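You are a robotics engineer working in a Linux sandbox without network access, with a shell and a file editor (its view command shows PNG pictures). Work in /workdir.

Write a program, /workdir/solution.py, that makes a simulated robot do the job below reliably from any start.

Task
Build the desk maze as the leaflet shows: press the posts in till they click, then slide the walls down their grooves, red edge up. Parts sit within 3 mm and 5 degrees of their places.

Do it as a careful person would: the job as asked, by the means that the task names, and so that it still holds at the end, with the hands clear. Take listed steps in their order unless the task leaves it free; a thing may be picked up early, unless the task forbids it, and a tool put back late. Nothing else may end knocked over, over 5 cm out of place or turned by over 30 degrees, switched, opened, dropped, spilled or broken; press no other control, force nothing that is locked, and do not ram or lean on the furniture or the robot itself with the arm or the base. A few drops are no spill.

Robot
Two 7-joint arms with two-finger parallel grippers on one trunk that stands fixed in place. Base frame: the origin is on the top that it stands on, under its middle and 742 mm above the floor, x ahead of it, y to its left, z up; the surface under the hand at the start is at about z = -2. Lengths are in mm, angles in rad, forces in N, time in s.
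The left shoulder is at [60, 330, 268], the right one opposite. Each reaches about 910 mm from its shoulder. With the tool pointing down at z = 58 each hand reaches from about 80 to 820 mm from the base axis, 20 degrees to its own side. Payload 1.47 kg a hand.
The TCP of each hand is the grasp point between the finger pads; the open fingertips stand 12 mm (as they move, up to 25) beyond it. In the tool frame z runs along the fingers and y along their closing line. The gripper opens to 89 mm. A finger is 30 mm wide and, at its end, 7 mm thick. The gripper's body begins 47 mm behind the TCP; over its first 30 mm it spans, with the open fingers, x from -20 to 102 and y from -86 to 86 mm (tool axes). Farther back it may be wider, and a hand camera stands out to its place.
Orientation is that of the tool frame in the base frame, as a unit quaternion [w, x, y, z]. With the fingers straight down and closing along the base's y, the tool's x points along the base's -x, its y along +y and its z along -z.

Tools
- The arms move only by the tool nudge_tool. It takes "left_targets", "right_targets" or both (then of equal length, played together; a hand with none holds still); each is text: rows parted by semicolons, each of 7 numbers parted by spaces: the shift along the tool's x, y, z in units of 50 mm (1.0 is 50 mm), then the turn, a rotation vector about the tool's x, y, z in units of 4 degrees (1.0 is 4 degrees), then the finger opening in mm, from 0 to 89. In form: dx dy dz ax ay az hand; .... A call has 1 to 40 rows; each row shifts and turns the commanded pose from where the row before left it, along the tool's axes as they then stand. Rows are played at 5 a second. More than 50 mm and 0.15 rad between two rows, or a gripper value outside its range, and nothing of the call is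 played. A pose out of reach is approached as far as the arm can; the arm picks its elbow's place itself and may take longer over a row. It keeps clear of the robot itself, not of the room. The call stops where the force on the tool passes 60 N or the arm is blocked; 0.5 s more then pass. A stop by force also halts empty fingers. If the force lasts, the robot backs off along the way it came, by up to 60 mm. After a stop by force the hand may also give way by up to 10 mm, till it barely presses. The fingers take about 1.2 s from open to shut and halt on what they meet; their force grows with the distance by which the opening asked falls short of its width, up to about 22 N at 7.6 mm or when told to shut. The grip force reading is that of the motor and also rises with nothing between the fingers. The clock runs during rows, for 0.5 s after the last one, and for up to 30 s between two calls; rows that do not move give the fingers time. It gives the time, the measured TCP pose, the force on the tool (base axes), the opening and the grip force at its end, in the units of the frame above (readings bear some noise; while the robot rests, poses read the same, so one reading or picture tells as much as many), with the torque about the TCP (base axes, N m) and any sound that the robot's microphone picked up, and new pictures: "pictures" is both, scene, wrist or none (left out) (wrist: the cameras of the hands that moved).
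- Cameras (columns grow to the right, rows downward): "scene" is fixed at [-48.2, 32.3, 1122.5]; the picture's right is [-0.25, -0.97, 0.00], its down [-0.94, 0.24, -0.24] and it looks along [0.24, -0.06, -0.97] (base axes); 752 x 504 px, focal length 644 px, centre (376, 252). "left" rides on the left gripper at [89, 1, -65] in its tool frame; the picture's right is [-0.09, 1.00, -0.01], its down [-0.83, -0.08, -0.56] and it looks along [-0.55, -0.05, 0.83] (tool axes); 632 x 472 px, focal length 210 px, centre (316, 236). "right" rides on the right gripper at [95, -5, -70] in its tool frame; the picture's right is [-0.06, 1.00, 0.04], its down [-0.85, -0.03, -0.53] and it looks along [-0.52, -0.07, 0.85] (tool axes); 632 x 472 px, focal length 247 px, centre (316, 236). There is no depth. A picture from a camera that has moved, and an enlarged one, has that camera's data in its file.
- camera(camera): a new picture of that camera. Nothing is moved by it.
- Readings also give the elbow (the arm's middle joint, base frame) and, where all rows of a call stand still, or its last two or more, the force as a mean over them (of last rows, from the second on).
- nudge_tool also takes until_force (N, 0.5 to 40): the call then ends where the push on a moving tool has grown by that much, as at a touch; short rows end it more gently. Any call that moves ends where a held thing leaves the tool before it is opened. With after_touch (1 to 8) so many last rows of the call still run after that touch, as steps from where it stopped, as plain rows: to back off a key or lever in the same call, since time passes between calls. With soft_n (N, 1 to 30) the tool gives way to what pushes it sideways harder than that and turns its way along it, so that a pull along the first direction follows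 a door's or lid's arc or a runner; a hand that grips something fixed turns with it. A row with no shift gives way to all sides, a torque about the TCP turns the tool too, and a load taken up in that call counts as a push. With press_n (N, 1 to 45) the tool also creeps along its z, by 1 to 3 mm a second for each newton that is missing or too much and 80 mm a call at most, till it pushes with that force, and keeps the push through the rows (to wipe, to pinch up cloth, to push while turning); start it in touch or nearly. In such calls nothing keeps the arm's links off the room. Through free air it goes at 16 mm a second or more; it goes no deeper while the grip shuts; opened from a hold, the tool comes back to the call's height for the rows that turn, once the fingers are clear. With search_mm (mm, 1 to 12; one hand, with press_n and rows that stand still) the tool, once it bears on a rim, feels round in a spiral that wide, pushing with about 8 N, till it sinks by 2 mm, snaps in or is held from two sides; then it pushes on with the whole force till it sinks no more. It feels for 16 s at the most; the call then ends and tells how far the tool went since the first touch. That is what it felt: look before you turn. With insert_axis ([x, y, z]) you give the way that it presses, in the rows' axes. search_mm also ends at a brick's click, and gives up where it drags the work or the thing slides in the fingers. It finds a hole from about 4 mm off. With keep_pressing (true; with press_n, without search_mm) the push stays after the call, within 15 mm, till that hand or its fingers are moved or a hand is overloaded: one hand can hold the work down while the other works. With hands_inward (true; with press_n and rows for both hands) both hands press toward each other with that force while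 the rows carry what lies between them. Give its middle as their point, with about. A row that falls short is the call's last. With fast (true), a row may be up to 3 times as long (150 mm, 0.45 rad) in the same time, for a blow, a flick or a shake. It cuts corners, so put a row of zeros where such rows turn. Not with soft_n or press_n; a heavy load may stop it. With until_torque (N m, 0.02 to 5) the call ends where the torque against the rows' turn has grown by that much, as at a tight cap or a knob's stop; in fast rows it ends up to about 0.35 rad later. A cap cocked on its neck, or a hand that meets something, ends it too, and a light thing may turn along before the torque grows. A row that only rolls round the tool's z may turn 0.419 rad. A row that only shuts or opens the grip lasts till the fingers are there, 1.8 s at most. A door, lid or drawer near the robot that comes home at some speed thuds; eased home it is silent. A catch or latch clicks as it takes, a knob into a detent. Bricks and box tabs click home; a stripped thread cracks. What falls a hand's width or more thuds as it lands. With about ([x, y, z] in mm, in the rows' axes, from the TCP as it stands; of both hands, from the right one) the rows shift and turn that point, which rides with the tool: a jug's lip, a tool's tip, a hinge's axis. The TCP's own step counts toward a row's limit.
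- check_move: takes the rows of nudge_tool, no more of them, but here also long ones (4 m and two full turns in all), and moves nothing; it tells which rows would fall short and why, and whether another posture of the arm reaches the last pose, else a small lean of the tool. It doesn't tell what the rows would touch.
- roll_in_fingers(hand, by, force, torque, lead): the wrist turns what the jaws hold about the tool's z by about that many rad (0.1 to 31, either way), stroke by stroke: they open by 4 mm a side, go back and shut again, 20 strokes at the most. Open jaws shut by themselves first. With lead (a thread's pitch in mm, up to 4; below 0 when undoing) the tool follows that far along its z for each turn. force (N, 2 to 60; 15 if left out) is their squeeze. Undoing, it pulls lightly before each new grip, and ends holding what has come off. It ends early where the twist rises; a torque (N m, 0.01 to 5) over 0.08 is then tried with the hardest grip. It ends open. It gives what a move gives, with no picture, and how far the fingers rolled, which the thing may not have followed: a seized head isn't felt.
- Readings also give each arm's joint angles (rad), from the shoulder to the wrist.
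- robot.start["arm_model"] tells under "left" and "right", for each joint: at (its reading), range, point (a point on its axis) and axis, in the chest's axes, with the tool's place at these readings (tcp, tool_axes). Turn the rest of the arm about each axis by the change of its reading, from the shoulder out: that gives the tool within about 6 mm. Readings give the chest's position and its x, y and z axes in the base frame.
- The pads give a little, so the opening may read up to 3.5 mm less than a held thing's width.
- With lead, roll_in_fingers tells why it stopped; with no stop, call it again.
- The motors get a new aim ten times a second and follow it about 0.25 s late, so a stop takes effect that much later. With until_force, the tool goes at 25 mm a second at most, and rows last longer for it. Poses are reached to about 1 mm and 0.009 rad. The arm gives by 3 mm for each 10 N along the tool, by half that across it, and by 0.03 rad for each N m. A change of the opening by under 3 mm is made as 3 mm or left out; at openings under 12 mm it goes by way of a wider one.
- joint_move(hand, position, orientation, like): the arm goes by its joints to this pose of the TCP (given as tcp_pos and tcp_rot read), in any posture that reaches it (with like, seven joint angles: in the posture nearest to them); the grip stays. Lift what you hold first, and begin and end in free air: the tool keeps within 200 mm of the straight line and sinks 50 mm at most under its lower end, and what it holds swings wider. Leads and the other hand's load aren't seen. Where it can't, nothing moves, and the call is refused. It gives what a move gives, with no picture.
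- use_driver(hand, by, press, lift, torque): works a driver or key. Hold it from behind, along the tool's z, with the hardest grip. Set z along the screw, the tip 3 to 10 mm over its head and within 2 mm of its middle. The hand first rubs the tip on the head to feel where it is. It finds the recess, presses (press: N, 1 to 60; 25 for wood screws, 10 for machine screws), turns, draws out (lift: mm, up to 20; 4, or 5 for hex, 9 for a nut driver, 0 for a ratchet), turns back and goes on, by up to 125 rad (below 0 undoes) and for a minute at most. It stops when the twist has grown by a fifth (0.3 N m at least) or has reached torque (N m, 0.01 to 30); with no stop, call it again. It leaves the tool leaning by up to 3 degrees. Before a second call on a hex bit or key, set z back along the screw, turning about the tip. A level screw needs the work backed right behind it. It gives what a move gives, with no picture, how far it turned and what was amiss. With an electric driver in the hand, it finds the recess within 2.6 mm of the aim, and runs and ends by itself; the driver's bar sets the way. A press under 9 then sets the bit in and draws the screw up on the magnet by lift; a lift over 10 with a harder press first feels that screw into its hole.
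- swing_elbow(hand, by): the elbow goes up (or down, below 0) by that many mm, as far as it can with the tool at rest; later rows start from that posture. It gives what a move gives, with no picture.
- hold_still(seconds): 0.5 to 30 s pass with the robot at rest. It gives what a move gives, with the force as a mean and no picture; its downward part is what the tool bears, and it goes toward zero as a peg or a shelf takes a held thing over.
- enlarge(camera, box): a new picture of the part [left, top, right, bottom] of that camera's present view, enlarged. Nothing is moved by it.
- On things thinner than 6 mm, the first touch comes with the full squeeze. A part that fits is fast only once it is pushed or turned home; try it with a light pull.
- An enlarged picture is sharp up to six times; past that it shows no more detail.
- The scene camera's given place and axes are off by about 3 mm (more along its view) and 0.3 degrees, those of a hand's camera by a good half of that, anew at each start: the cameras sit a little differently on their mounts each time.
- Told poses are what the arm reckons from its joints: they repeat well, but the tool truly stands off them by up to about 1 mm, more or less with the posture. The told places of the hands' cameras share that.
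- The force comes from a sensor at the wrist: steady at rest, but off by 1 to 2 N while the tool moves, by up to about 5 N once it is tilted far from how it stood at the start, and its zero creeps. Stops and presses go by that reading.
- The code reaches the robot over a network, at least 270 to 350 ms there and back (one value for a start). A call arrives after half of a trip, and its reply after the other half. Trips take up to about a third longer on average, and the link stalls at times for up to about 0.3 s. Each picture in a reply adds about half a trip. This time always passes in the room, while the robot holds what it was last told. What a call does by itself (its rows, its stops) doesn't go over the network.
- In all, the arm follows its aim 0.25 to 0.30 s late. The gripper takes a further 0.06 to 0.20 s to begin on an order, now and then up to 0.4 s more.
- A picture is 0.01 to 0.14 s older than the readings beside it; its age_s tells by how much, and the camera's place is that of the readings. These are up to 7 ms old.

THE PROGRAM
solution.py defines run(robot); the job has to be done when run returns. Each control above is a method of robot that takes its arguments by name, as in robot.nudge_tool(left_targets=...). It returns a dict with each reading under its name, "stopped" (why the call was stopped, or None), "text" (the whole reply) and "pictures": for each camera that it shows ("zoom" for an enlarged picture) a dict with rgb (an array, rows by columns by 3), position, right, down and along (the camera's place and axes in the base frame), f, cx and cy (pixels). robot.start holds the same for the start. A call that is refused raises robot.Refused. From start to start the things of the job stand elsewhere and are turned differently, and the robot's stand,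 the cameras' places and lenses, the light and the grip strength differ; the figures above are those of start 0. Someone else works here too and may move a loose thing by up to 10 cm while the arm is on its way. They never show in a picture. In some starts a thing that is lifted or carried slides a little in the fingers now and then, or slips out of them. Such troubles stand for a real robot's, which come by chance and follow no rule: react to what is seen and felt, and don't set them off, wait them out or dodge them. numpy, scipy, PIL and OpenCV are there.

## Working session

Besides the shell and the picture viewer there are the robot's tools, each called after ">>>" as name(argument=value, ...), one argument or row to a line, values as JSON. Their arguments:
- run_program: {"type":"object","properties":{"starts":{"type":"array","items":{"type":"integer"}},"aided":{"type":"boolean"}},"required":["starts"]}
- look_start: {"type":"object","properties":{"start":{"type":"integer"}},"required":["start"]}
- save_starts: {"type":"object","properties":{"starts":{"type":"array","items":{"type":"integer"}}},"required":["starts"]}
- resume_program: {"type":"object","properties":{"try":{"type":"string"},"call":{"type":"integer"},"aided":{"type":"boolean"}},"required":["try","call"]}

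Start 0 reads:
t: 0.0
left_tcp_pos: [427.4, 297.6, 259.4]
left_tcp_rot: [0.0, 0.001, 1.0, 0.0]
left_ft_force: [0.0, 0.0, 0.0]
left_torque: [0.0, 0.0, 0.0]
left_grip_width: 88.8
left_grip_force: 0.1
left_joint angles: [-0.855, -0.541, 0.789, 2.292, 0.393, 1.274, 2.878]
left_elbow: [9.8, 216.0, 538.1]
right_tcp_pos: [383.6, -81.7, 345.0]
right_tcp_rot: [-0.001, 0.002, 1.0, 0.0]
right_ft_force: [0.0, 0.0, 0.0]
right_torque: [0.0, 0.0, 0.0]
right_grip_width: 88.8
right_grip_force: 0.0
right_joint angles: [0.77, -0.239, -0.099, 1.955, -0.023, 1.426, -2.463]
right_elbow: [50.0, -346.9, 565.0]
chest position: [-0.2, -0.1, 267.9]
chest axes: [[1.0, -0.0002, 0.0], [0.0002, 1.0, 0.0], [0.0, 0.0, 1.0]]
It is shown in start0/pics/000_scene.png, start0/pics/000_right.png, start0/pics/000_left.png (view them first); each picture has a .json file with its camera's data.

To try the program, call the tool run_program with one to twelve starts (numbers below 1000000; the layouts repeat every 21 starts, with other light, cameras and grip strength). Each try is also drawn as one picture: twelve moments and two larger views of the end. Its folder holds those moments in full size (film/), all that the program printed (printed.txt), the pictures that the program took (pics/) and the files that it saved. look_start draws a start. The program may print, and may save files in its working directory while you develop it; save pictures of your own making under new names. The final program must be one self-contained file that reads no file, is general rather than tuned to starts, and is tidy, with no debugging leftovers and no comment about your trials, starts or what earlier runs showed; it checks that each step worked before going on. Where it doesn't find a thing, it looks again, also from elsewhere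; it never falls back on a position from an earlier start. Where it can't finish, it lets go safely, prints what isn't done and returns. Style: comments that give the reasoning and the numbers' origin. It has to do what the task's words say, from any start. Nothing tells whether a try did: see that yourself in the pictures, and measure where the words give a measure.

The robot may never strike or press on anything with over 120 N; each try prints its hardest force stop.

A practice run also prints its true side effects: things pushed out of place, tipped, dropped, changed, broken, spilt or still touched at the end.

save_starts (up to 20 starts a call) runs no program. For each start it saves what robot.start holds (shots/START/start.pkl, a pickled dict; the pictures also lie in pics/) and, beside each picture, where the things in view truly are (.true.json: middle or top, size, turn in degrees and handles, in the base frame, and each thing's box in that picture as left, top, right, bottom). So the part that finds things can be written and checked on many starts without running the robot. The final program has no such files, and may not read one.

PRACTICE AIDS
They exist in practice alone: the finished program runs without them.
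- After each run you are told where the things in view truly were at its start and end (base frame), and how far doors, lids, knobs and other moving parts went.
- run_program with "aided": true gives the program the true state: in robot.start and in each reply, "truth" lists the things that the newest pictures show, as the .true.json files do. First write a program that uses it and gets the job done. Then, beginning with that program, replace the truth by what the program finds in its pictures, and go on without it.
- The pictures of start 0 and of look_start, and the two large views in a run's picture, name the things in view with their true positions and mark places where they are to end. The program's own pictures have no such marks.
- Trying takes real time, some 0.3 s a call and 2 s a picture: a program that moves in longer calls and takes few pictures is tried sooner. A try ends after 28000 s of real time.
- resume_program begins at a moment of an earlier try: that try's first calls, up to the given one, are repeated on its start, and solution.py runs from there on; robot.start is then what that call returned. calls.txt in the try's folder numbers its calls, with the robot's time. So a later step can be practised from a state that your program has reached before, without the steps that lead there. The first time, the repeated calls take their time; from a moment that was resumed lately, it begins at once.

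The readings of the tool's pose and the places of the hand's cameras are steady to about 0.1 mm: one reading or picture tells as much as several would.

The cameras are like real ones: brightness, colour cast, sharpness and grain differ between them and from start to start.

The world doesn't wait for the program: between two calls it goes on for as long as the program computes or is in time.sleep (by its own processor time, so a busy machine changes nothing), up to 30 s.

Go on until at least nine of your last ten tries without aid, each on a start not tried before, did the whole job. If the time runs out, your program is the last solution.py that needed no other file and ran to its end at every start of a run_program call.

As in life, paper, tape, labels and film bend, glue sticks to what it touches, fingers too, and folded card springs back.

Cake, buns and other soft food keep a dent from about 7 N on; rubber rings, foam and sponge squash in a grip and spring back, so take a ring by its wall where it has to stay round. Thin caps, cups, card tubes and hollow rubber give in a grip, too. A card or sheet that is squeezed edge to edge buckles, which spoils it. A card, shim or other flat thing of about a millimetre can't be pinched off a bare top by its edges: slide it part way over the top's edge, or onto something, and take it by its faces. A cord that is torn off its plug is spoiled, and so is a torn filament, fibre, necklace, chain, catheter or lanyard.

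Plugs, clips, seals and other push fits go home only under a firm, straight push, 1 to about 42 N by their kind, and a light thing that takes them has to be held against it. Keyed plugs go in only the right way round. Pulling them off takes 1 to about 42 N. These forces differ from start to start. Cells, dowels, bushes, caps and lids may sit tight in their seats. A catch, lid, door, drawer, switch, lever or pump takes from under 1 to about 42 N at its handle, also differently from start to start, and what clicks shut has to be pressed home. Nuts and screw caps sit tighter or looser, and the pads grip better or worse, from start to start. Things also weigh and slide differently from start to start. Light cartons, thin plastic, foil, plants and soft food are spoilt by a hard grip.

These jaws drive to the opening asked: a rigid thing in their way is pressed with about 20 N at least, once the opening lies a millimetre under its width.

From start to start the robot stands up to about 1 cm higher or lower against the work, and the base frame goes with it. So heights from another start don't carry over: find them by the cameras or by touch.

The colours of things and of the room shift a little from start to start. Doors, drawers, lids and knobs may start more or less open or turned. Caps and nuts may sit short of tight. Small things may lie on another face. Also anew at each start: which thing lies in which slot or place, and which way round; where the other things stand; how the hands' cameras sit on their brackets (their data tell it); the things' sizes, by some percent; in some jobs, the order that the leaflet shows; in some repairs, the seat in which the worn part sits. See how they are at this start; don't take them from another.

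```bash
cd /workdir; ls -laR . | head -60; for f in start0/pics/*.json; do echo $f; cat $f; echo; done; nproc; free -g; python3 -V
```

```text
.:
total 16
drwxr-xr-x  4 agent agent 4096 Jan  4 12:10 .
drwxr-xr-x 22 root  root  4096 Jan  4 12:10 ..
drwxr-xr-x  2 agent agent 4096 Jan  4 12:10 pics
drwxr-xr-x  3 agent agent 4096 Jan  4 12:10 start0

./pics:
total 8
drwxr-xr-x 2 agent agent 4096 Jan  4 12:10 .
drwxr-xr-x 4 agent agent 4096 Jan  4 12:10 ..

./start0:
total 12
drwxr-xr-x 3 agent agent 4096 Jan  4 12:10 .
drwxr-xr-x 4 agent agent 4096 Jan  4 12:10 ..
drwxr-xr-x 2 agent agent 4096 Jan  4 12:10 pics

./start0/pics:
total 1360
drwxr-xr-x 2 agent agent   4096 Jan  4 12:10 .
drwxr-xr-x 3 agent agent   4096 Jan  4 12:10 ..
-rw-r--r-- 1 agent agent    195 Jan  1  1970 000_left.json
-rw-r--r-- 1 agent agent 441310 Jan  1  1970 000_left.png
-rw-r--r-- 1 agent agent    197 Jan  1  1970 000_right.json
-rw-r--r-- 1 agent agent 438935 Jan  1  1970 000_right.png
-rw-r--r-- 1 agent agent    194 Jan  1  1970 000_scene.json
-rw-r--r-- 1 agent agent 483962 Jan  1  1970 000_scene.png
start0/pics/000_left.json
{"position": [338.2, 298.6, 325.9], "right": [0.0906, 0.9959, 0.0052], "down": [0.8273, -0.0782, 0.5563], "along": [0.5543, -0.0461, -0.831], "f": 209.7, "cx": 316.0, "cy": 236.0, "age_s": 0.019}
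start0/pics/000_right.json
{"position": [288.5, -86.5, 415.2], "right": [0.0632, 0.9972, -0.0394], "down": [0.8508, -0.0332, 0.5244], "along": [0.5217, -0.0667, -0.8505], "f": 247.2, "cx": 316.0, "cy": 236.0, "age_s": 0.047}
start0/pics/000_scene.json
{"position": [-48.2, 32.3, 1122.5], "right": [-0.2501, -0.9682, 0.0], "down": [-0.9392, 0.2426, -0.2429], "along": [0.2352, -0.0608, -0.97], "f": 644.5, "cx": 376.0, "cy": 252.0, "age_s": 0.042}
2
               total        used        free      shared  buff/cache   available
Mem:               3           0           3           0           0           3
Swap:              0           0           0
Python 3.13.15
```

View /workdir/start0/pics/000_scene.png

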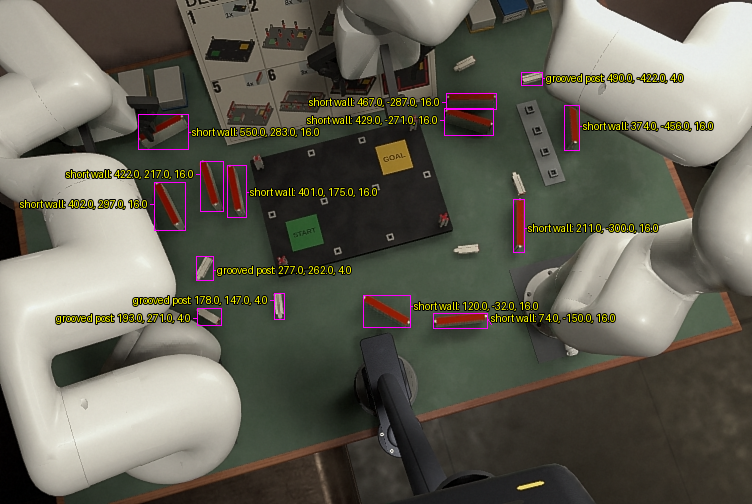

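View /workdir/start0/pics/000_right.png

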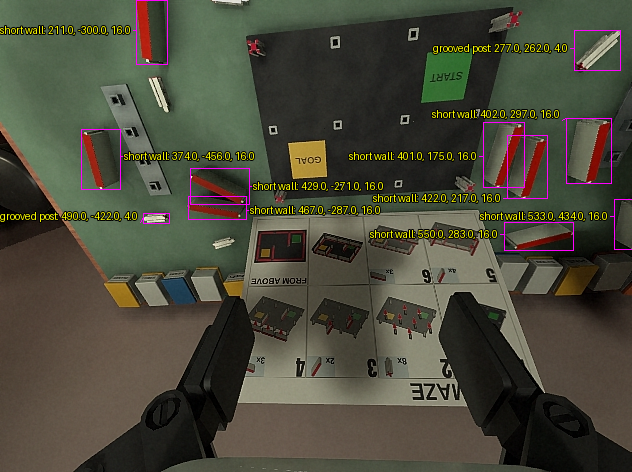

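View /workdir/start0/pics/000_left.png

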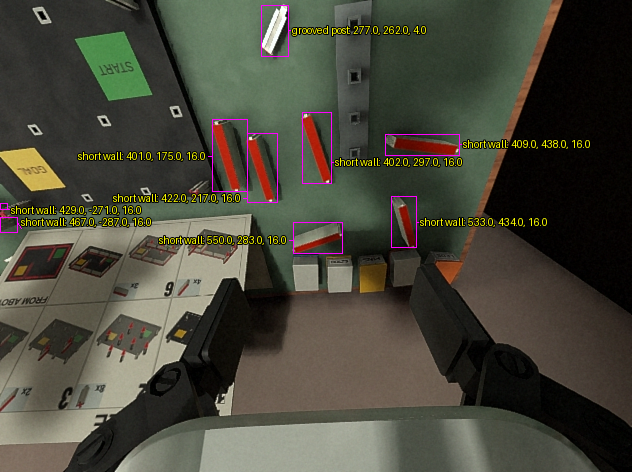

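>>> save_starts(
  starts=[0,1,2,3,4,5,6,7,8,9,10,11,12,13,14,15,16,17,18,19],
)

```text
shots/0: start.pkl, pics/000_scene.true.json, pics/000_right.true.json, pics/000_left.true.json
shots/1: start.pkl, pics/000_scene.true.json, pics/000_right.true.json, pics/000_left.true.json
shots/2: start.pkl, pics/000_scene.true.json, pics/000_right.true.json, pics/000_left.true.json
shots/3: start.pkl, pics/000_scene.true.json, pics/000_right.true.json, pics/000_left.true.json
shots/4: start.pkl, pics/000_scene.true.json, pics/000_right.true.json, pics/000_left.true.json
shots/5: start.pkl, pics/000_scene.true.json, pics/000_right.true.json, pics/000_left.true.json
shots/6: start.pkl, pics/000_scene.true.json, pics/000_right.true.json, pics/000_left.true.json
shots/7: start.pkl, pics/000_scene.true.json, pics/000_right.true.json, pics/000_left.true.json
shots/8: start.pkl, pics/000_scene.true.json, pics/000_right.true.json, pics/000_left.true.json
shots/9: start.pkl, pics/000_scene.true.json, pics/000_right.true.json, pics/000_left.true.json
shots/10: start.pkl, pics/000_scene.true.json, pics/000_right.true.json, pics/000_left.true.json
shots/11: start.pkl, pics/000_scene.true.json, pics/000_right.true.json, pics/000_left.true.json
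shots/12: start.pkl, pics/000_scene.true.json, pics/000_right.true.json, pics/000_left.true.json
shots/13: start.pkl, pics/000_scene.true.json, pics/000_right.true.json, pics/000_left.true.json
shots/14: start.pkl, pics/000_scene.true.json, pics/000_right.true.json, pics/000_left.true.json
shots/15: start.pkl, pics/000_scene.true.json, pics/000_right.true.json, pics/000_left.true.json
shots/16: start.pkl, pics/000_scene.true.json, pics/000_right.true.json, pics/000_left.true.json
shots/17: start.pkl, pics/000_scene.true.json, pics/000_right.true.json, pics/000_left.true.json
shots/18: start.pkl, pics/000_scene.true.json, pics/000_right.true.json, pics/000_left.true.json
shots/19: start.pkl, pics/000_scene.true.json, pics/000_right.true.json, pics/000_left.true.json
```

>>> look_start(
  start=1,
)

```text
t: 0.0
left_tcp_pos: [486.3, 454.8, 260.8]
left_tcp_rot: [0.001, 0.0, 1.0, 0.001]
left_ft_force: [0.0, 0.0, 0.0]
left_torque: [0.0, 0.0, 0.0]
left_grip_width: 88.7
left_grip_force: 0.0
left_joint angles: [-1.185, -0.166, 0.848, 2.063, 0.131, 1.189, 2.751]
left_elbow: [90.9, 301.9, 562.9]
right_tcp_pos: [461.9, -32.9, 290.2]
right_tcp_rot: [-0.001, 0.001, 1.0, 0.0]
right_ft_force: [0.0, 0.0, 0.0]
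right_torque: [0.0, 0.0, 0.0]
right_grip_width: 88.7
right_grip_force: 0.2
right_joint angles: [0.454, 0.073, 0.19, 1.777, -0.014, 1.293, -2.494]
right_elbow: [120.9, -289.0, 556.9]
chest position: [-0.1, -0.1, 268.1]
chest axes: [[1.0, -0.0001, 0.0], [0.0001, 1.0, 0.0], [0.0, 0.0, 1.0]]
pictures: runs/002_start1/pics/000_scene.png, runs/002_start1/pics/000_right.png, runs/002_start1/pics/000_left.png
```

```bash
cd /workdir; ls shots/0 shots/0/pics; cat shots/0/pics/000_scene.true.json; echo; cat shots/0/pics/000_left.true.json; python3 -c "
import pickle
d=pickle.load(open('shots/0/start.pkl','rb'))
for k,v in d.items():
    if k!='pictures': print(k, v)
print({k:(list(v.keys()), v['rgb'].shape) for k,v in d['pictures'].items()})
"
```

```text
shots/0:
pics
start.pkl

shots/0/pics:
000_left.json
000_left.png
000_left.true.json
000_right.json
000_right.png
000_right.true.json
000_scene.json
000_scene.png
000_scene.true.json
{"time_s": 0.0, "things": [{"name": "short wall", "centre": [401.0, 175.0, 16.0], "size": [90.0, 12.0, 36.0], "yaw": -1.0, "tilt": 0, "foot_top_z": [-2.0, 34.0], "box": [227, 165, 246, 217]}, {"name": "short wall", "centre": [120.0, -32.0, 16.0], "size": [90.0, 12.0, 36.0], "yaw": 46.0, "tilt": 0, "foot_top_z": [-2.0, 34.0], "box": [363, 295, 410, 327]}, {"name": "short wall", "centre": [533.0, 434.0, 16.0], "size": [90.0, 12.0, 36.0], "yaw": 20.0, "tilt": 0, "foot_top_z": [-2.0, 34.0]}, {"name": "short wall", "centre": [211.0, -300.0, 16.0], "size": [90.0, 12.0, 36.0], "yaw": -18.0, "tilt": 0, "foot_top_z": [-2.0, 34.0], "box": [513, 199, 524, 252]}, {"name": "short wall", "centre": [422.0, 217.0, 16.0], "size": [90.0, 12.0, 36.0], "yaw": 5.0, "tilt": 0, "foot_top_z": [-2.0, 34.0], "box": [200, 161, 223, 211]}, {"name": "short wall", "centre": [74.0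, -150.0, 16.0], "size": [90.0, 12.0, 36.0], "yaw": -98.0, "tilt": 0, "foot_top_z": [-2.0, 34.0], "box": [433, 313, 487, 328]}, {"name": "short wall", "centre": [550.0, 283.0, 16.0], "size": [90.0, 12.0, 36.0], "yaw": -73.0, "tilt": 0, "foot_top_z": [-2.0, 34.0], "box": [138, 114, 188, 149]}, {"name": "short wall", "centre": [429.0, -271.0, 16.0], "size": [90.0, 12.0, 36.0], "yaw": -122.0, "tilt": 0, "foot_top_z": [-2.0, 34.0], "box": [444, 108, 493, 135]}, {"name": "short wall", "centre": [409.0, 438.0, 16.0], "size": [90.0, 12.0, 36.0], "yaw": 78.0, "tilt": 0, "foot_top_z": [-2.0, 34.0]}, {"name": "short wall", "centre": [374.0, -456.0, 16.0], "size": [90.0, 12.0, 36.0], "yaw": 165.0, "tilt": 0, "foot_top_z": [-2.0, 34.0], "box": [564, 105, 579, 150]}, {"name": "short wall", "centre": [402.0, 297.0, 16.0], "size": [90.0, 12.0, 36.0], "yaw": 14.0, "tilt": 0, "foot_top_z": [-2.0, 34.0], "box": [154, 182, 185, 230]}, {"name": "short wall", "centre": [467.0, -287.0, 16.0], "size": [90.0, 12.0, 36.0], "yaw": 76.0, "tilt": 0, "foot_top_z": [-2.0, 34.0], "box": [446, 93, 496, 109]}, {"name": "grooved post", "centre": [178.0, 147.0, 4.0], "size": [12.0, 12.0, 44.0], "yaw": 173.0, "tilt": 90, "foot_top_z": [-2.0, 10.0], "box": [274, 293, 284, 319]}, {"name": "grooved post", "centre": [277.0, 262.0, 4.0], "size": [12.0, 12.0, 44.0], "yaw": 139.0, "tilt": 90, "foot_top_z": [-2.0, 10.0], "box": [196, 256, 213, 280]}, {"name": "grooved post", "centre": [193.0, 271.0, 4.0], "size": [12.0, 12.0, 44.0], "yaw": 45.0, "tilt": 90, "foot_top_z": [-2.0, 10.0], "box": [197, 308, 221, 325]}, {"name": "grooved post", "centre": [490.0, -422.0, 4.0], "size": [12.0, 12.0, 44.0], "yaw": -90.0, "tilt": 90, "foot_top_z": [-2.0, 10.0], "box": [521, 72, 542, 85]}]}
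{"time_s": 0.0, "things": [{"name": "short wall", "centre": [401.0, 175.0, 16.0], "size": [90.0, 12.0, 36.0], "yaw": -1.0, "tilt": 0, "foot_top_z": [-2.0, 34.0], "box": [212, 119, 247, 191]}, {"name": "short wall", "centre": [120.0, -32.0, 16.0], "size": [90.0, 12.0, 36.0], "yaw": 46.0, "tilt": 0, "foot_top_z": [-2.0, 34.0]}, {"name": "short wall", "centre": [533.0, 434.0, 16.0], "size": [90.0, 12.0, 36.0], "yaw": 20.0, "tilt": 0, "foot_top_z": [-2.0, 34.0], "box": [391, 196, 416, 247]}, {"name": "short wall", "centre": [211.0, -300.0, 16.0], "size": [90.0, 12.0, 36.0], "yaw": -18.0, "tilt": 0, "foot_top_z": [-2.0, 34.0]}, {"name": "short wall", "centre": [422.0, 217.0, 16.0], "size": [90.0, 12.0, 36.0], "yaw": 5.0, "tilt": 0, "foot_top_z": [-2.0, 34.0], "box": [247, 133, 277, 202]}, {"name": "short wall", "centre": [74.0, -150.0, 16.0], "size": [90.0, 12.0, 36.0], "yaw": -98.0, "tilt": 0, "foot_top_z": [-2.0, 34.0]}, {"name": "short wall", "centre": [550.0, 283.0, 16.0], "size": [90.0, 12.0, 36.0], "yaw": -73.0, "tilt": 0, "foot_top_z": [-2.0, 34.0], "box": [293, 222, 342, 253]}, {"name": "short wall", "centre": [429.0, -271.0, 16.0], "size": [90.0, 12.0, 36.0], "yaw": -122.0, "tilt": 0, "foot_top_z": [-2.0, 34.0], "box": [0, 203, 7, 209]}, {"name": "short wall", "centre": [409.0, 438.0, 16.0], "size": [90.0, 12.0, 36.0], "yaw": 78.0, "tilt": 0, "foot_top_z": [-2.0, 34.0], "box": [385, 134, 459, 155]}, {"name": "short wall", "centre": [374.0, -456.0, 16.0], "size": [90.0, 12.0, 36.0], "yaw": 165.0, "tilt": 0, "foot_top_z": [-2.0, 34.0]}, {"name": "short wall", "centre": [402.0, 297.0, 16.0], "size": [90.0, 12.0, 36.0], "yaw": 14.0, "tilt": 0, "foot_top_z": [-2.0, 34.0], "box": [302, 112, 331, 183]}, {"name": "short wall", "centre": [467.0, -287.0, 16.0], "size": [90.0,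 12.0, 36.0], "yaw": 76.0, "tilt": 0, "foot_top_z": [-2.0, 34.0], "box": [0, 217, 17, 232]}, {"name": "grooved post", "centre": [178.0, 147.0, 4.0], "size": [12.0, 12.0, 44.0], "yaw": 173.0, "tilt": 90, "foot_top_z": [-2.0, 10.0]}, {"name": "grooved post", "centre": [277.0, 262.0, 4.0], "size": [12.0, 12.0, 44.0], "yaw": 139.0, "tilt": 90, "foot_top_z": [-2.0, 10.0], "box": [261, 5, 288, 56]}, {"name": "grooved post", "centre": [193.0, 271.0, 4.0], "size": [12.0, 12.0, 44.0], "yaw": 45.0, "tilt": 90, "foot_top_z": [-2.0, 10.0]}, {"name": "grooved post", "centre": [490.0, -422.0, 4.0], "size": [12.0, 12.0, 44.0], "yaw": -90.0, "tilt": 90, "foot_top_z": [-2.0, 10.0]}]}stopped None
text t: 0.0
left_tcp_pos: [427.4, 297.6, 259.4]
left_tcp_rot: [0.0, 0.001, 1.0, 0.0]
left_ft_force: [0.0, 0.0, 0.0]
left_torque: [0.0, 0.0, 0.0]
left_grip_width: 88.8
left_grip_force: 0.1
left_joint angles: [-0.855, -0.541, 0.789, 2.292, 0.393, 1.274, 2.878]
left_elbow: [9.8, 216.0, 538.1]
right_tcp_pos: [383.6, -81.7, 345.0]
right_tcp_rot: [-0.001, 0.002, 1.0, 0.0]
right_ft_force: [0.0, 0.0, 0.0]
right_torque: [0.0, 0.0, 0.0]
right_grip_width: 88.8
right_grip_force: 0.0
right_joint angles: [0.77, -0.239, -0.099, 1.955, -0.023, 1.426, -2.463]
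right_elbow: [50.0, -346.9, 565.0]
chest position: [-0.2, -0.1, 267.9]
chest axes: [[1.0, -0.0002, 0.0], [0.0002, 1.0, 0.0], [0.0, 0.0, 1.0]]
t 0.0
left_tcp_pos [427.4, 297.6, 259.4]
left_tcp_rot [0.0, 0.001, 1.0, 0.0]
left_ft_force [0.0, 0.0, 0.0]
left_torque [0.0, 0.0, 0.0]
left_grip_width 88.8
left_grip_force 0.1
left_joint angles [-0.855, -0.541, 0.789, 2.292, 0.393, 1.274, 2.878]
left_elbow [9.8, 216.0, 538.1]
right_tcp_pos [383.6, -81.7, 345.0]
right_tcp_rot [-0.001, 0.002, 1.0, 0.0]
right_ft_force [0.0, 0.0, 0.0]
right_torque [0.0, 0.0, 0.0]
right_grip_width 88.8
right_grip_force 0.0
right_joint angles [0.77, -0.239, -0.099, 1.955, -0.023, 1.426, -2.463]
right_elbow [50.0, -346.9, 565.0]
chest position [-0.2, -0.1, 267.9]
chest axes [[1.0, -0.0002, 0.0], [0.0002, 1.0, 0.0], [0.0, 0.0, 1.0]]
arm_model {'left': {'at': [-0.85451, -0.5414, 0.78906, 2.29197, 0.39183, 1.27374, 2.8777], 'range': [[-3.05433, 3.05433], [-2.02458, 2.05949], [-3.05433, 3.05433], [-0.05236, 3.15905], [-3.05433, 3.05433], [-1.65806, 3.10669], [-3.05433, 3.05433]], 'point': [[60.0, 330.0, 0.0], [60.0, 330.0, 0.0], [-39.1, 216.1, 251.1], [9.8, 215.6, 270.2], [354.0, 277.6, 238.2], [354.0, 277.6, 238.2], [427.3, 297.4, 141.2]], 'axis': [[0.0, 0.0, -1.0], [-0.7543, 0.6565, 0.0], [0.3383, 0.3887, -0.857], [-0.132, 0.9213, 0.3657], [-0.9231, -0.2487, 0.2932], [-0.2599, 0.9656, 0.0006], [0.0006, -0.0005, 1.0]], 'slides': [False, False, False, False, False, False, False], 'tcp': [427.2, 297.4, -8.6], 'tool_axes': [[-1.0, 0.0009, 0.0006], [0.0009, 1.0, 0.0005], [-0.0006, 0.0005, -1.0]]}, 'right': {'at': [0.76986, -0.23859, -0.10018, 1.9539, -0.02321, 1.42646, -2.46301], 'range': [[-3.05433, 3.05433], [-2.02458, 2.05949], [-3.05433, 3.05433], [-0.05236, 3.15905], [-3.05433, 3.05433], [-1.65806, 3.10669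], [-3.05433, 3.05433]], 'point': [[60.0, -330.0, 0.0], [60.0, -330.0, 0.0], [10.3, -378.2, 284.7], [50.4, -346.7, 297.1], [324.7, -129.1, 324.0], [324.7, -129.1, 324.0], [383.8, -81.6, 226.9]], 'axis': [[0.0, 0.0, 1.0], [-0.696, 0.7181, 0.0], [-0.1698, -0.1645, 0.9717], [-0.6227, 0.7821, 0.0237], [0.7719, 0.6189, -0.1451], [-0.6255, 0.7802, 0.0006], [-0.0013, -0.0003, -1.0]], 'slides': [False, False, False, False, False, False, False], 'tcp': [383.6, -81.6, 77.1], 'tool_axes': [[-1.0, 0.0029, 0.0013], [0.0029, 1.0, -0.0003], [-0.0013, -0.0003, -1.0]]}}
{'scene': (['position', 'right', 'down', 'along', 'f', 'cx', 'cy', 'age_s', 'rgb'], (504, 752, 3)), 'right': (['position', 'right', 'down', 'along', 'f', 'cx', 'cy', 'age_s', 'rgb'], (472, 632, 3)), 'left': (['position', 'right', 'down', 'along', 'f', 'cx', 'cy', 'age_s', 'rgb'], (472, 632, 3))}
```

View /workdir/runs/002_start1/pics/000_scene.png

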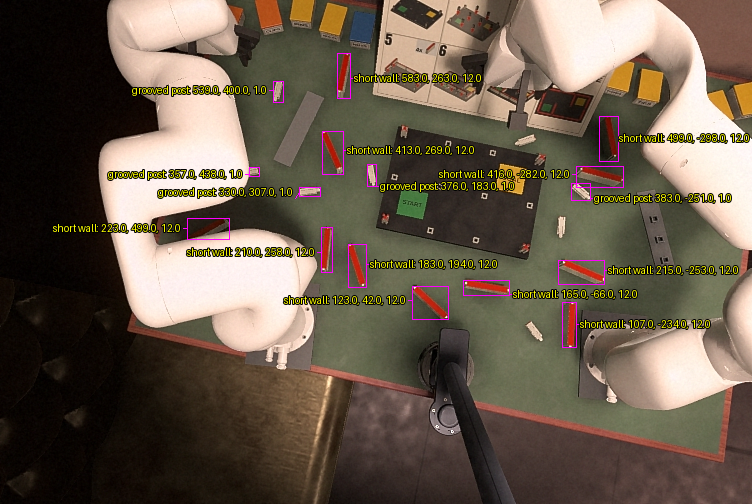

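>>> save_starts(
  starts=[20,21,22,23,24,25,26,27,28,29,30,31,32,33,34,35,36,37,38,39],
)

```text
shots/20: start.pkl, pics/000_scene.true.json, pics/000_right.true.json, pics/000_left.true.json
shots/21: start.pkl, pics/000_scene.true.json, pics/000_right.true.json, pics/000_left.true.json
shots/22: start.pkl, pics/000_scene.true.json, pics/000_right.true.json, pics/000_left.true.json
shots/23: start.pkl, pics/000_scene.true.json, pics/000_right.true.json, pics/000_left.true.json
shots/24: start.pkl, pics/000_scene.true.json, pics/000_right.true.json, pics/000_left.true.json
shots/25: start.pkl, pics/000_scene.true.json, pics/000_right.true.json, pics/000_left.true.json
shots/26: start.pkl, pics/000_scene.true.json, pics/000_right.true.json, pics/000_left.true.json
shots/27: start.pkl, pics/000_scene.true.json, pics/000_right.true.json, pics/000_left.true.json
shots/28: start.pkl, pics/000_scene.true.json, pics/000_right.true.json, pics/000_left.true.json
shots/29: start.pkl, pics/000_scene.true.json, pics/000_right.true.json, pics/000_left.true.json
shots/30: start.pkl, pics/000_scene.true.json, pics/000_right.true.json, pics/000_left.true.json
shots/31: start.pkl, pics/000_scene.true.json, pics/000_right.true.json, pics/000_left.true.json
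shots/32: start.pkl, pics/000_scene.true.json, pics/000_right.true.json, pics/000_left.true.json
shots/33: start.pkl, pics/000_scene.true.json, pics/000_right.true.json, pics/000_left.true.json
shots/34: start.pkl, pics/000_scene.true.json, pics/000_right.true.json, pics/000_left.true.json
shots/35: start.pkl, pics/000_scene.true.json, pics/000_right.true.json, pics/000_left.true.json
shots/36: start.pkl, pics/000_scene.true.json, pics/000_right.true.json, pics/000_left.true.json
shots/37: start.pkl, pics/000_scene.true.json, pics/000_right.true.json, pics/000_left.true.json
shots/38: start.pkl, pics/000_scene.true.json, pics/000_right.true.json, pics/000_left.true.json
shots/39: start.pkl, pics/000_scene.true.json, pics/000_right.true.json, pics/000_left.true.json
```

```bash
cd /workdir; mkdir -p dev view; cat > dev/mont.py <<'E'
import pickle,sys,numpy as np,cv2
def mont(ids,cam,out,cols=3,scale=0.8):
    ims=[]
    for i in ids:
        d=pickle.load(open(f'shots/{i}/start.pkl','rb'))
        im=d['pictures'][cam]['rgb'][:,:,::-1].copy()
        im=cv2.resize(im,None,fx=scale,fy=scale,interpolation=cv2.INTER_AREA)
        cv2.putText(im,str(i),(5,im.shape[0]-10),0,0.8,(0,255,255),2)
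        ims.append(im)
    while len(ims)%cols: ims.append(ims[0]*0)
    cv2.imwrite(out,np.vstack([np.hstack(ims[k:k+cols]) for k in range(0,len(ims),cols)]))
mont(range(2,11),'scene','view/m1.png')
mont(range(11,23),'scene','view/m2.png')
E
python3 dev/mont.py; python3 - <<'E'
import json
for i in range(40):
    d=json.load(open(f'/workdir/shots/{i}/pics/000_scene.true.json'))
    from collections import Counter
    print(i,Counter((t['name'],tuple(t['size']),t['tilt'],tuple(t['foot_top_z'])) for t in d['things']))
E
```

```text
0 Counter({('short wall', (90.0, 12.0, 36.0), 0, (-2.0, 34.0)): 12, ('grooved post', (12.0, 12.0, 44.0), 90, (-2.0, 10.0)): 4})
1 Counter({('short wall', (87.0, 12.0, 35.0), 0, (-5.0, 30.0)): 11, ('grooved post', (12.0, 12.0, 43.0), 90, (-5.0, 7.0)): 5})
2 Counter({('short wall', (90.0, 12.0, 36.0), 0, (-6.0, 30.0)): 12, ('grooved post', (12.0, 12.0, 45.0), 90, (-6.0, 6.0)): 4})
3 Counter({('short wall', (82.0, 11.0, 33.0), 0, (-5.0, 29.0)): 12, ('grooved post', (11.0, 11.0, 41.0), 90, (-5.0, 6.0)): 4})
4 Counter({('short wall', (94.0, 13.0, 38.0), 0, (0.0, 38.0)): 12, ('grooved post', (13.0, 13.0, 47.0), 90, (0.0, 13.0)): 4})
5 Counter({('short wall', (84.0, 11.0, 34.0), 0, (-6.0, 28.0)): 12, ('grooved post', (11.0, 11.0, 42.0), 90, (-6.0, 5.0)): 4})
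6 Counter({('short wall', (88.0, 12.0, 36.0), 0, (-2.0, 34.0)): 12, ('grooved post', (12.0, 12.0, 44.0), 90, (-2.0, 10.0)): 4})
7 Counter({('short wall', (91.0, 12.0, 37.0), 0, (-4.0, 33.0)): 12, ('grooved post', (12.0, 12.0, 45.0), 90, (-4.0, 8.0)): 4})
8 Counter({('short wall', (86.0, 12.0, 35.0), 0, (-8.0, 27.0)): 11, ('grooved post', (12.0, 12.0, 43.0), 90, (-8.0, 4.0)): 5})
9 Counter({('short wall', (94.0, 13.0, 38.0), 0, (-6.0, 32.0)): 12, ('grooved post', (13.0, 13.0, 47.0), 90, (-6.0, 6.0)): 4})
10 Counter({('short wall', (92.0, 12.0, 37.0), 0, (-7.0, 30.0)): 11, ('grooved post', (12.0, 12.0, 46.0), 90, (-7.0, 5.0)): 5})
11 Counter({('short wall', (85.0, 12.0, 35.0), 0, (-9.0, 26.0)): 12, ('grooved post', (12.0, 12.0, 42.0), 90, (-9.0, 3.0)): 4})
12 Counter({('short wall', (93.0, 13.0, 38.0), 0, (-7.0, 31.0)): 12, ('grooved post', (13.0, 13.0, 46.0), 90, (-7.0, 6.0)): 4})
13 Counter({('short wall', (95.0, 13.0, 39.0), 0, (-8.0, 30.0)): 12, ('grooved post', (13.0, 13.0, 47.0), 90, (-8.0, 4.0)): 4})
14 Counter({('short wall', (93.0, 13.0, 38.0), 0, (-8.0, 29.0)): 10, ('grooved post', (13.0, 13.0, 46.0), 90, (-8.0, 4.0)): 6})
15 Counter({('short wall', (85.0, 11.0, 34.0), 0, (-8.0, 27.0)): 11, ('grooved post', (11.0, 11.0, 42.0), 90, (-8.0, 4.0)): 5})
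16 Counter({('short wall', (86.0, 12.0, 35.0), 0, (-4.0, 31.0)): 10, ('grooved post', (12.0, 12.0, 42.0), 90, (-4.0, 8.0)): 6})
17 Counter({('short wall', (84.0, 11.0, 34.0), 0, (-8.0, 26.0)): 12, ('grooved post', (11.0, 11.0, 42.0), 90, (-8.0, 4.0)): 4})
18 Counter({('short wall', (91.0, 12.0, 37.0), 0, (-7.0, 30.0)): 12, ('grooved post', (12.0, 12.0, 45.0), 90, (-7.0, 5.0)): 3, ('grooved post', (12.0, 12.0, 45.0), 85, (-8.0, 9.0)): 1})
19 Counter({('short wall', (96.0, 13.0, 39.0), 0, (-7.0, 32.0)): 12, ('grooved post', (13.0, 13.0, 48.0), 90, (-7.0, 6.0)): 3, ('grooved post', (13.0, 13.0, 48.0), 96, (-7.0, 12.0)): 1})
20 Counter({('short wall', (87.0, 12.0, 35.0), 0, (-6.0, 29.0)): 11, ('grooved post', (12.0, 12.0, 43.0), 90, (-6.0, 6.0)): 4, ('grooved post', (12.0, 12.0, 43.0), 96, (-6.0, 11.0)): 1})
21 Counter({('short wall', (90.0, 12.0, 36.0), 0, (-2.0, 34.0)): 12, ('grooved post', (12.0, 12.0, 44.0), 90, (-2.0, 10.0)): 4})
22 Counter({('short wall', (87.0, 12.0, 35.0), 0, (-5.0, 30.0)): 12, ('grooved post', (12.0, 12.0, 43.0), 90, (-5.0, 7.0)): 4})
23 Counter({('short wall', (90.0, 12.0, 36.0), 0, (-6.0, 30.0)): 12, ('grooved post', (12.0, 12.0, 45.0), 90, (-6.0, 6.0)): 4})
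24 Counter({('short wall', (82.0, 11.0, 33.0), 0, (-5.0, 29.0)): 12, ('grooved post', (11.0, 11.0, 41.0), 90, (-5.0, 6.0)): 4})
25 Counter({('short wall', (94.0, 13.0, 38.0), 0, (0.0, 38.0)): 12, ('grooved post', (13.0, 13.0, 47.0), 90, (0.0, 13.0)): 4})
26 Counter({('short wall', (84.0, 11.0, 34.0), 0, (-6.0, 28.0)): 12, ('grooved post', (11.0, 11.0, 42.0), 90, (-6.0, 5.0)): 4})
27 Counter({('short wall', (88.0, 12.0, 36.0), 0, (-2.0, 34.0)): 11, ('grooved post', (12.0, 12.0, 44.0), 90, (-2.0, 10.0)): 5})
28 Counter({('short wall', (91.0, 12.0, 37.0), 0, (-4.0, 33.0)): 12, ('grooved post', (12.0, 12.0, 45.0), 90, (-4.0, 8.0)): 4})
29 Counter({('short wall', (86.0, 12.0, 35.0), 0, (-8.0, 27.0)): 12, ('grooved post', (12.0, 12.0, 43.0), 90, (-8.0, 4.0)): 4})
30 Counter({('short wall', (94.0, 13.0, 38.0), 0, (-6.0, 32.0)): 10, ('grooved post', (13.0, 13.0, 47.0), 90, (-6.0, 6.0)): 6})
31 Counter({('short wall', (92.0, 12.0, 37.0), 0, (-7.0, 30.0)): 12, ('grooved post', (12.0, 12.0, 46.0), 90, (-7.0, 5.0)): 4})
32 Counter({('short wall', (85.0, 12.0, 35.0), 0, (-9.0, 26.0)): 12, ('grooved post', (12.0, 12.0, 42.0), 90, (-9.0, 3.0)): 4})
33 Counter({('short wall', (93.0, 13.0, 38.0), 0, (-7.0, 31.0)): 12, ('grooved post', (13.0, 13.0, 46.0), 90, (-7.0, 6.0)): 4})
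34 Counter({('short wall', (95.0, 13.0, 39.0), 0, (-8.0, 30.0)): 12, ('grooved post', (13.0, 13.0, 47.0), 90, (-8.0, 4.0)): 4})
35 Counter({('short wall', (93.0, 13.0, 38.0), 0, (-8.0, 29.0)): 11, ('grooved post', (13.0, 13.0, 46.0), 90, (-8.0, 4.0)): 5})
36 Counter({('short wall', (85.0, 11.0, 34.0), 0, (-8.0, 27.0)): 10, ('grooved post', (11.0, 11.0, 42.0), 90, (-8.0, 4.0)): 5, ('grooved post', (11.0, 11.0, 42.0), 95, (-8.0, 9.0)): 1})
37 Counter({('short wall', (86.0, 12.0, 35.0), 0, (-4.0, 31.0)): 10, ('grooved post', (12.0, 12.0, 42.0), 90, (-4.0, 8.0)): 6})
38 Counter({('short wall', (84.0, 11.0, 34.0), 0, (-8.0, 26.0)): 11, ('grooved post', (11.0, 11.0, 42.0), 90, (-8.0, 4.0)): 5})
39 Counter({('short wall', (91.0, 12.0, 37.0), 0, (-7.0, 30.0)): 12, ('grooved post', (12.0, 12.0, 45.0), 90, (-7.0, 5.0)): 3, ('grooved post', (12.0, 12.0, 45.0), 85, (-8.0, 9.0)): 1})
```

View /workdir/view/m1.png

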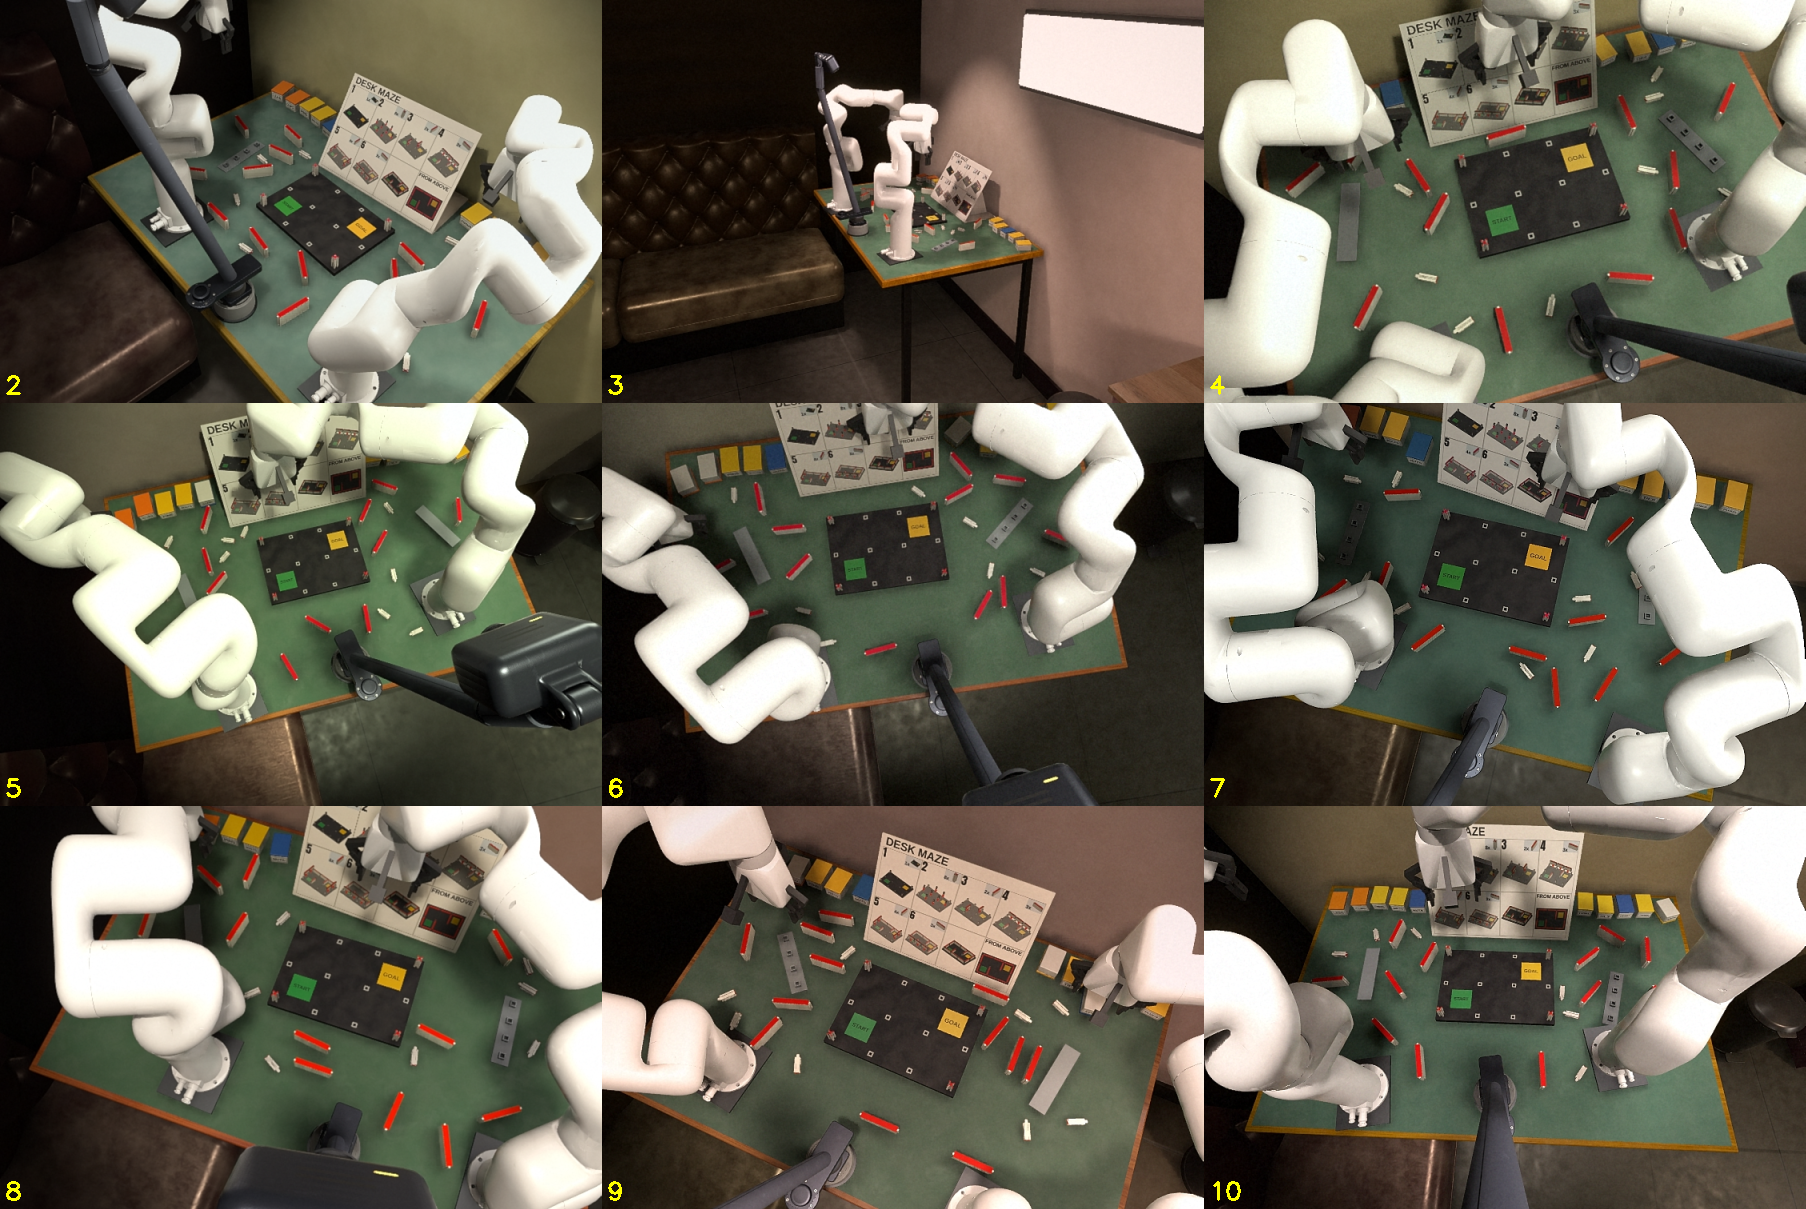

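View /workdir/view/m2.png

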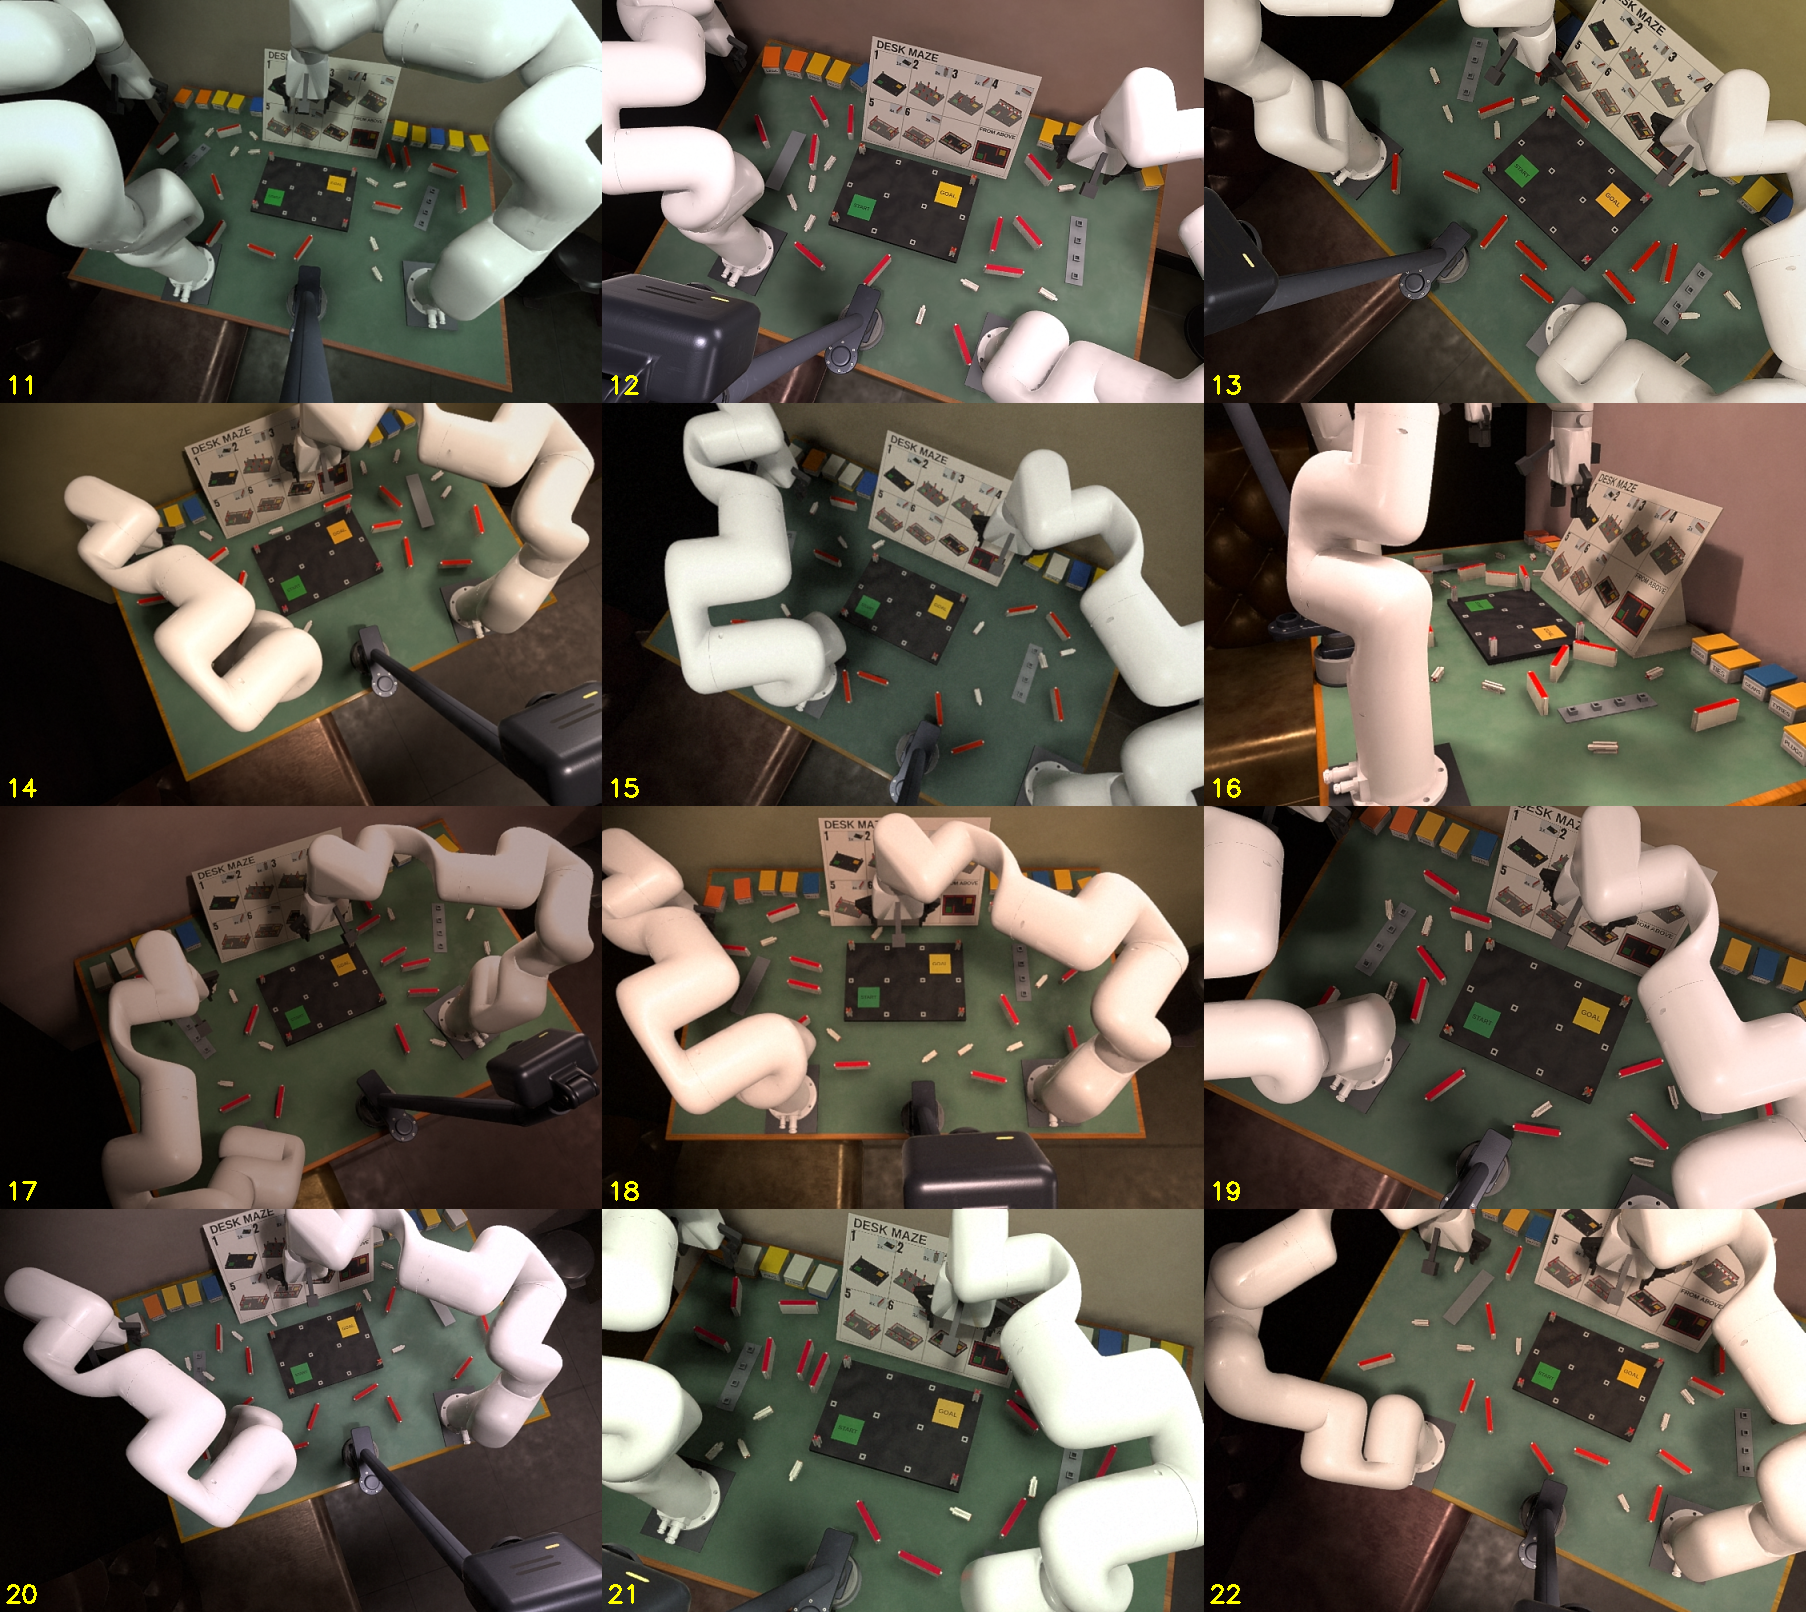

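```bash
cd /workdir; cat > solution.py <<'E'
import numpy as np, cv2
def run(robot):
    print(robot.start.get('truth'))
    print(dir(robot))
    for n,(cam,box) in enumerate([('scene',[325,35,575,235]),('scene',[440,150,540,230]),('scene',[270,190,490,380]),('scene',[500,380,620,440]),('scene',[460,250,570,350]),('scene',[410,330,460,380]),('scene',[400,60,500,160])]):
        r=robot.enlarge(camera=cam,box=box)
        print(r['text']); p=r['pictures']['zoom']; print({k:v for k,v in p.items() if k!='rgb'},p['rgb'].shape)
        print(r.get('truth'))
E
```

```text
(no output)
```

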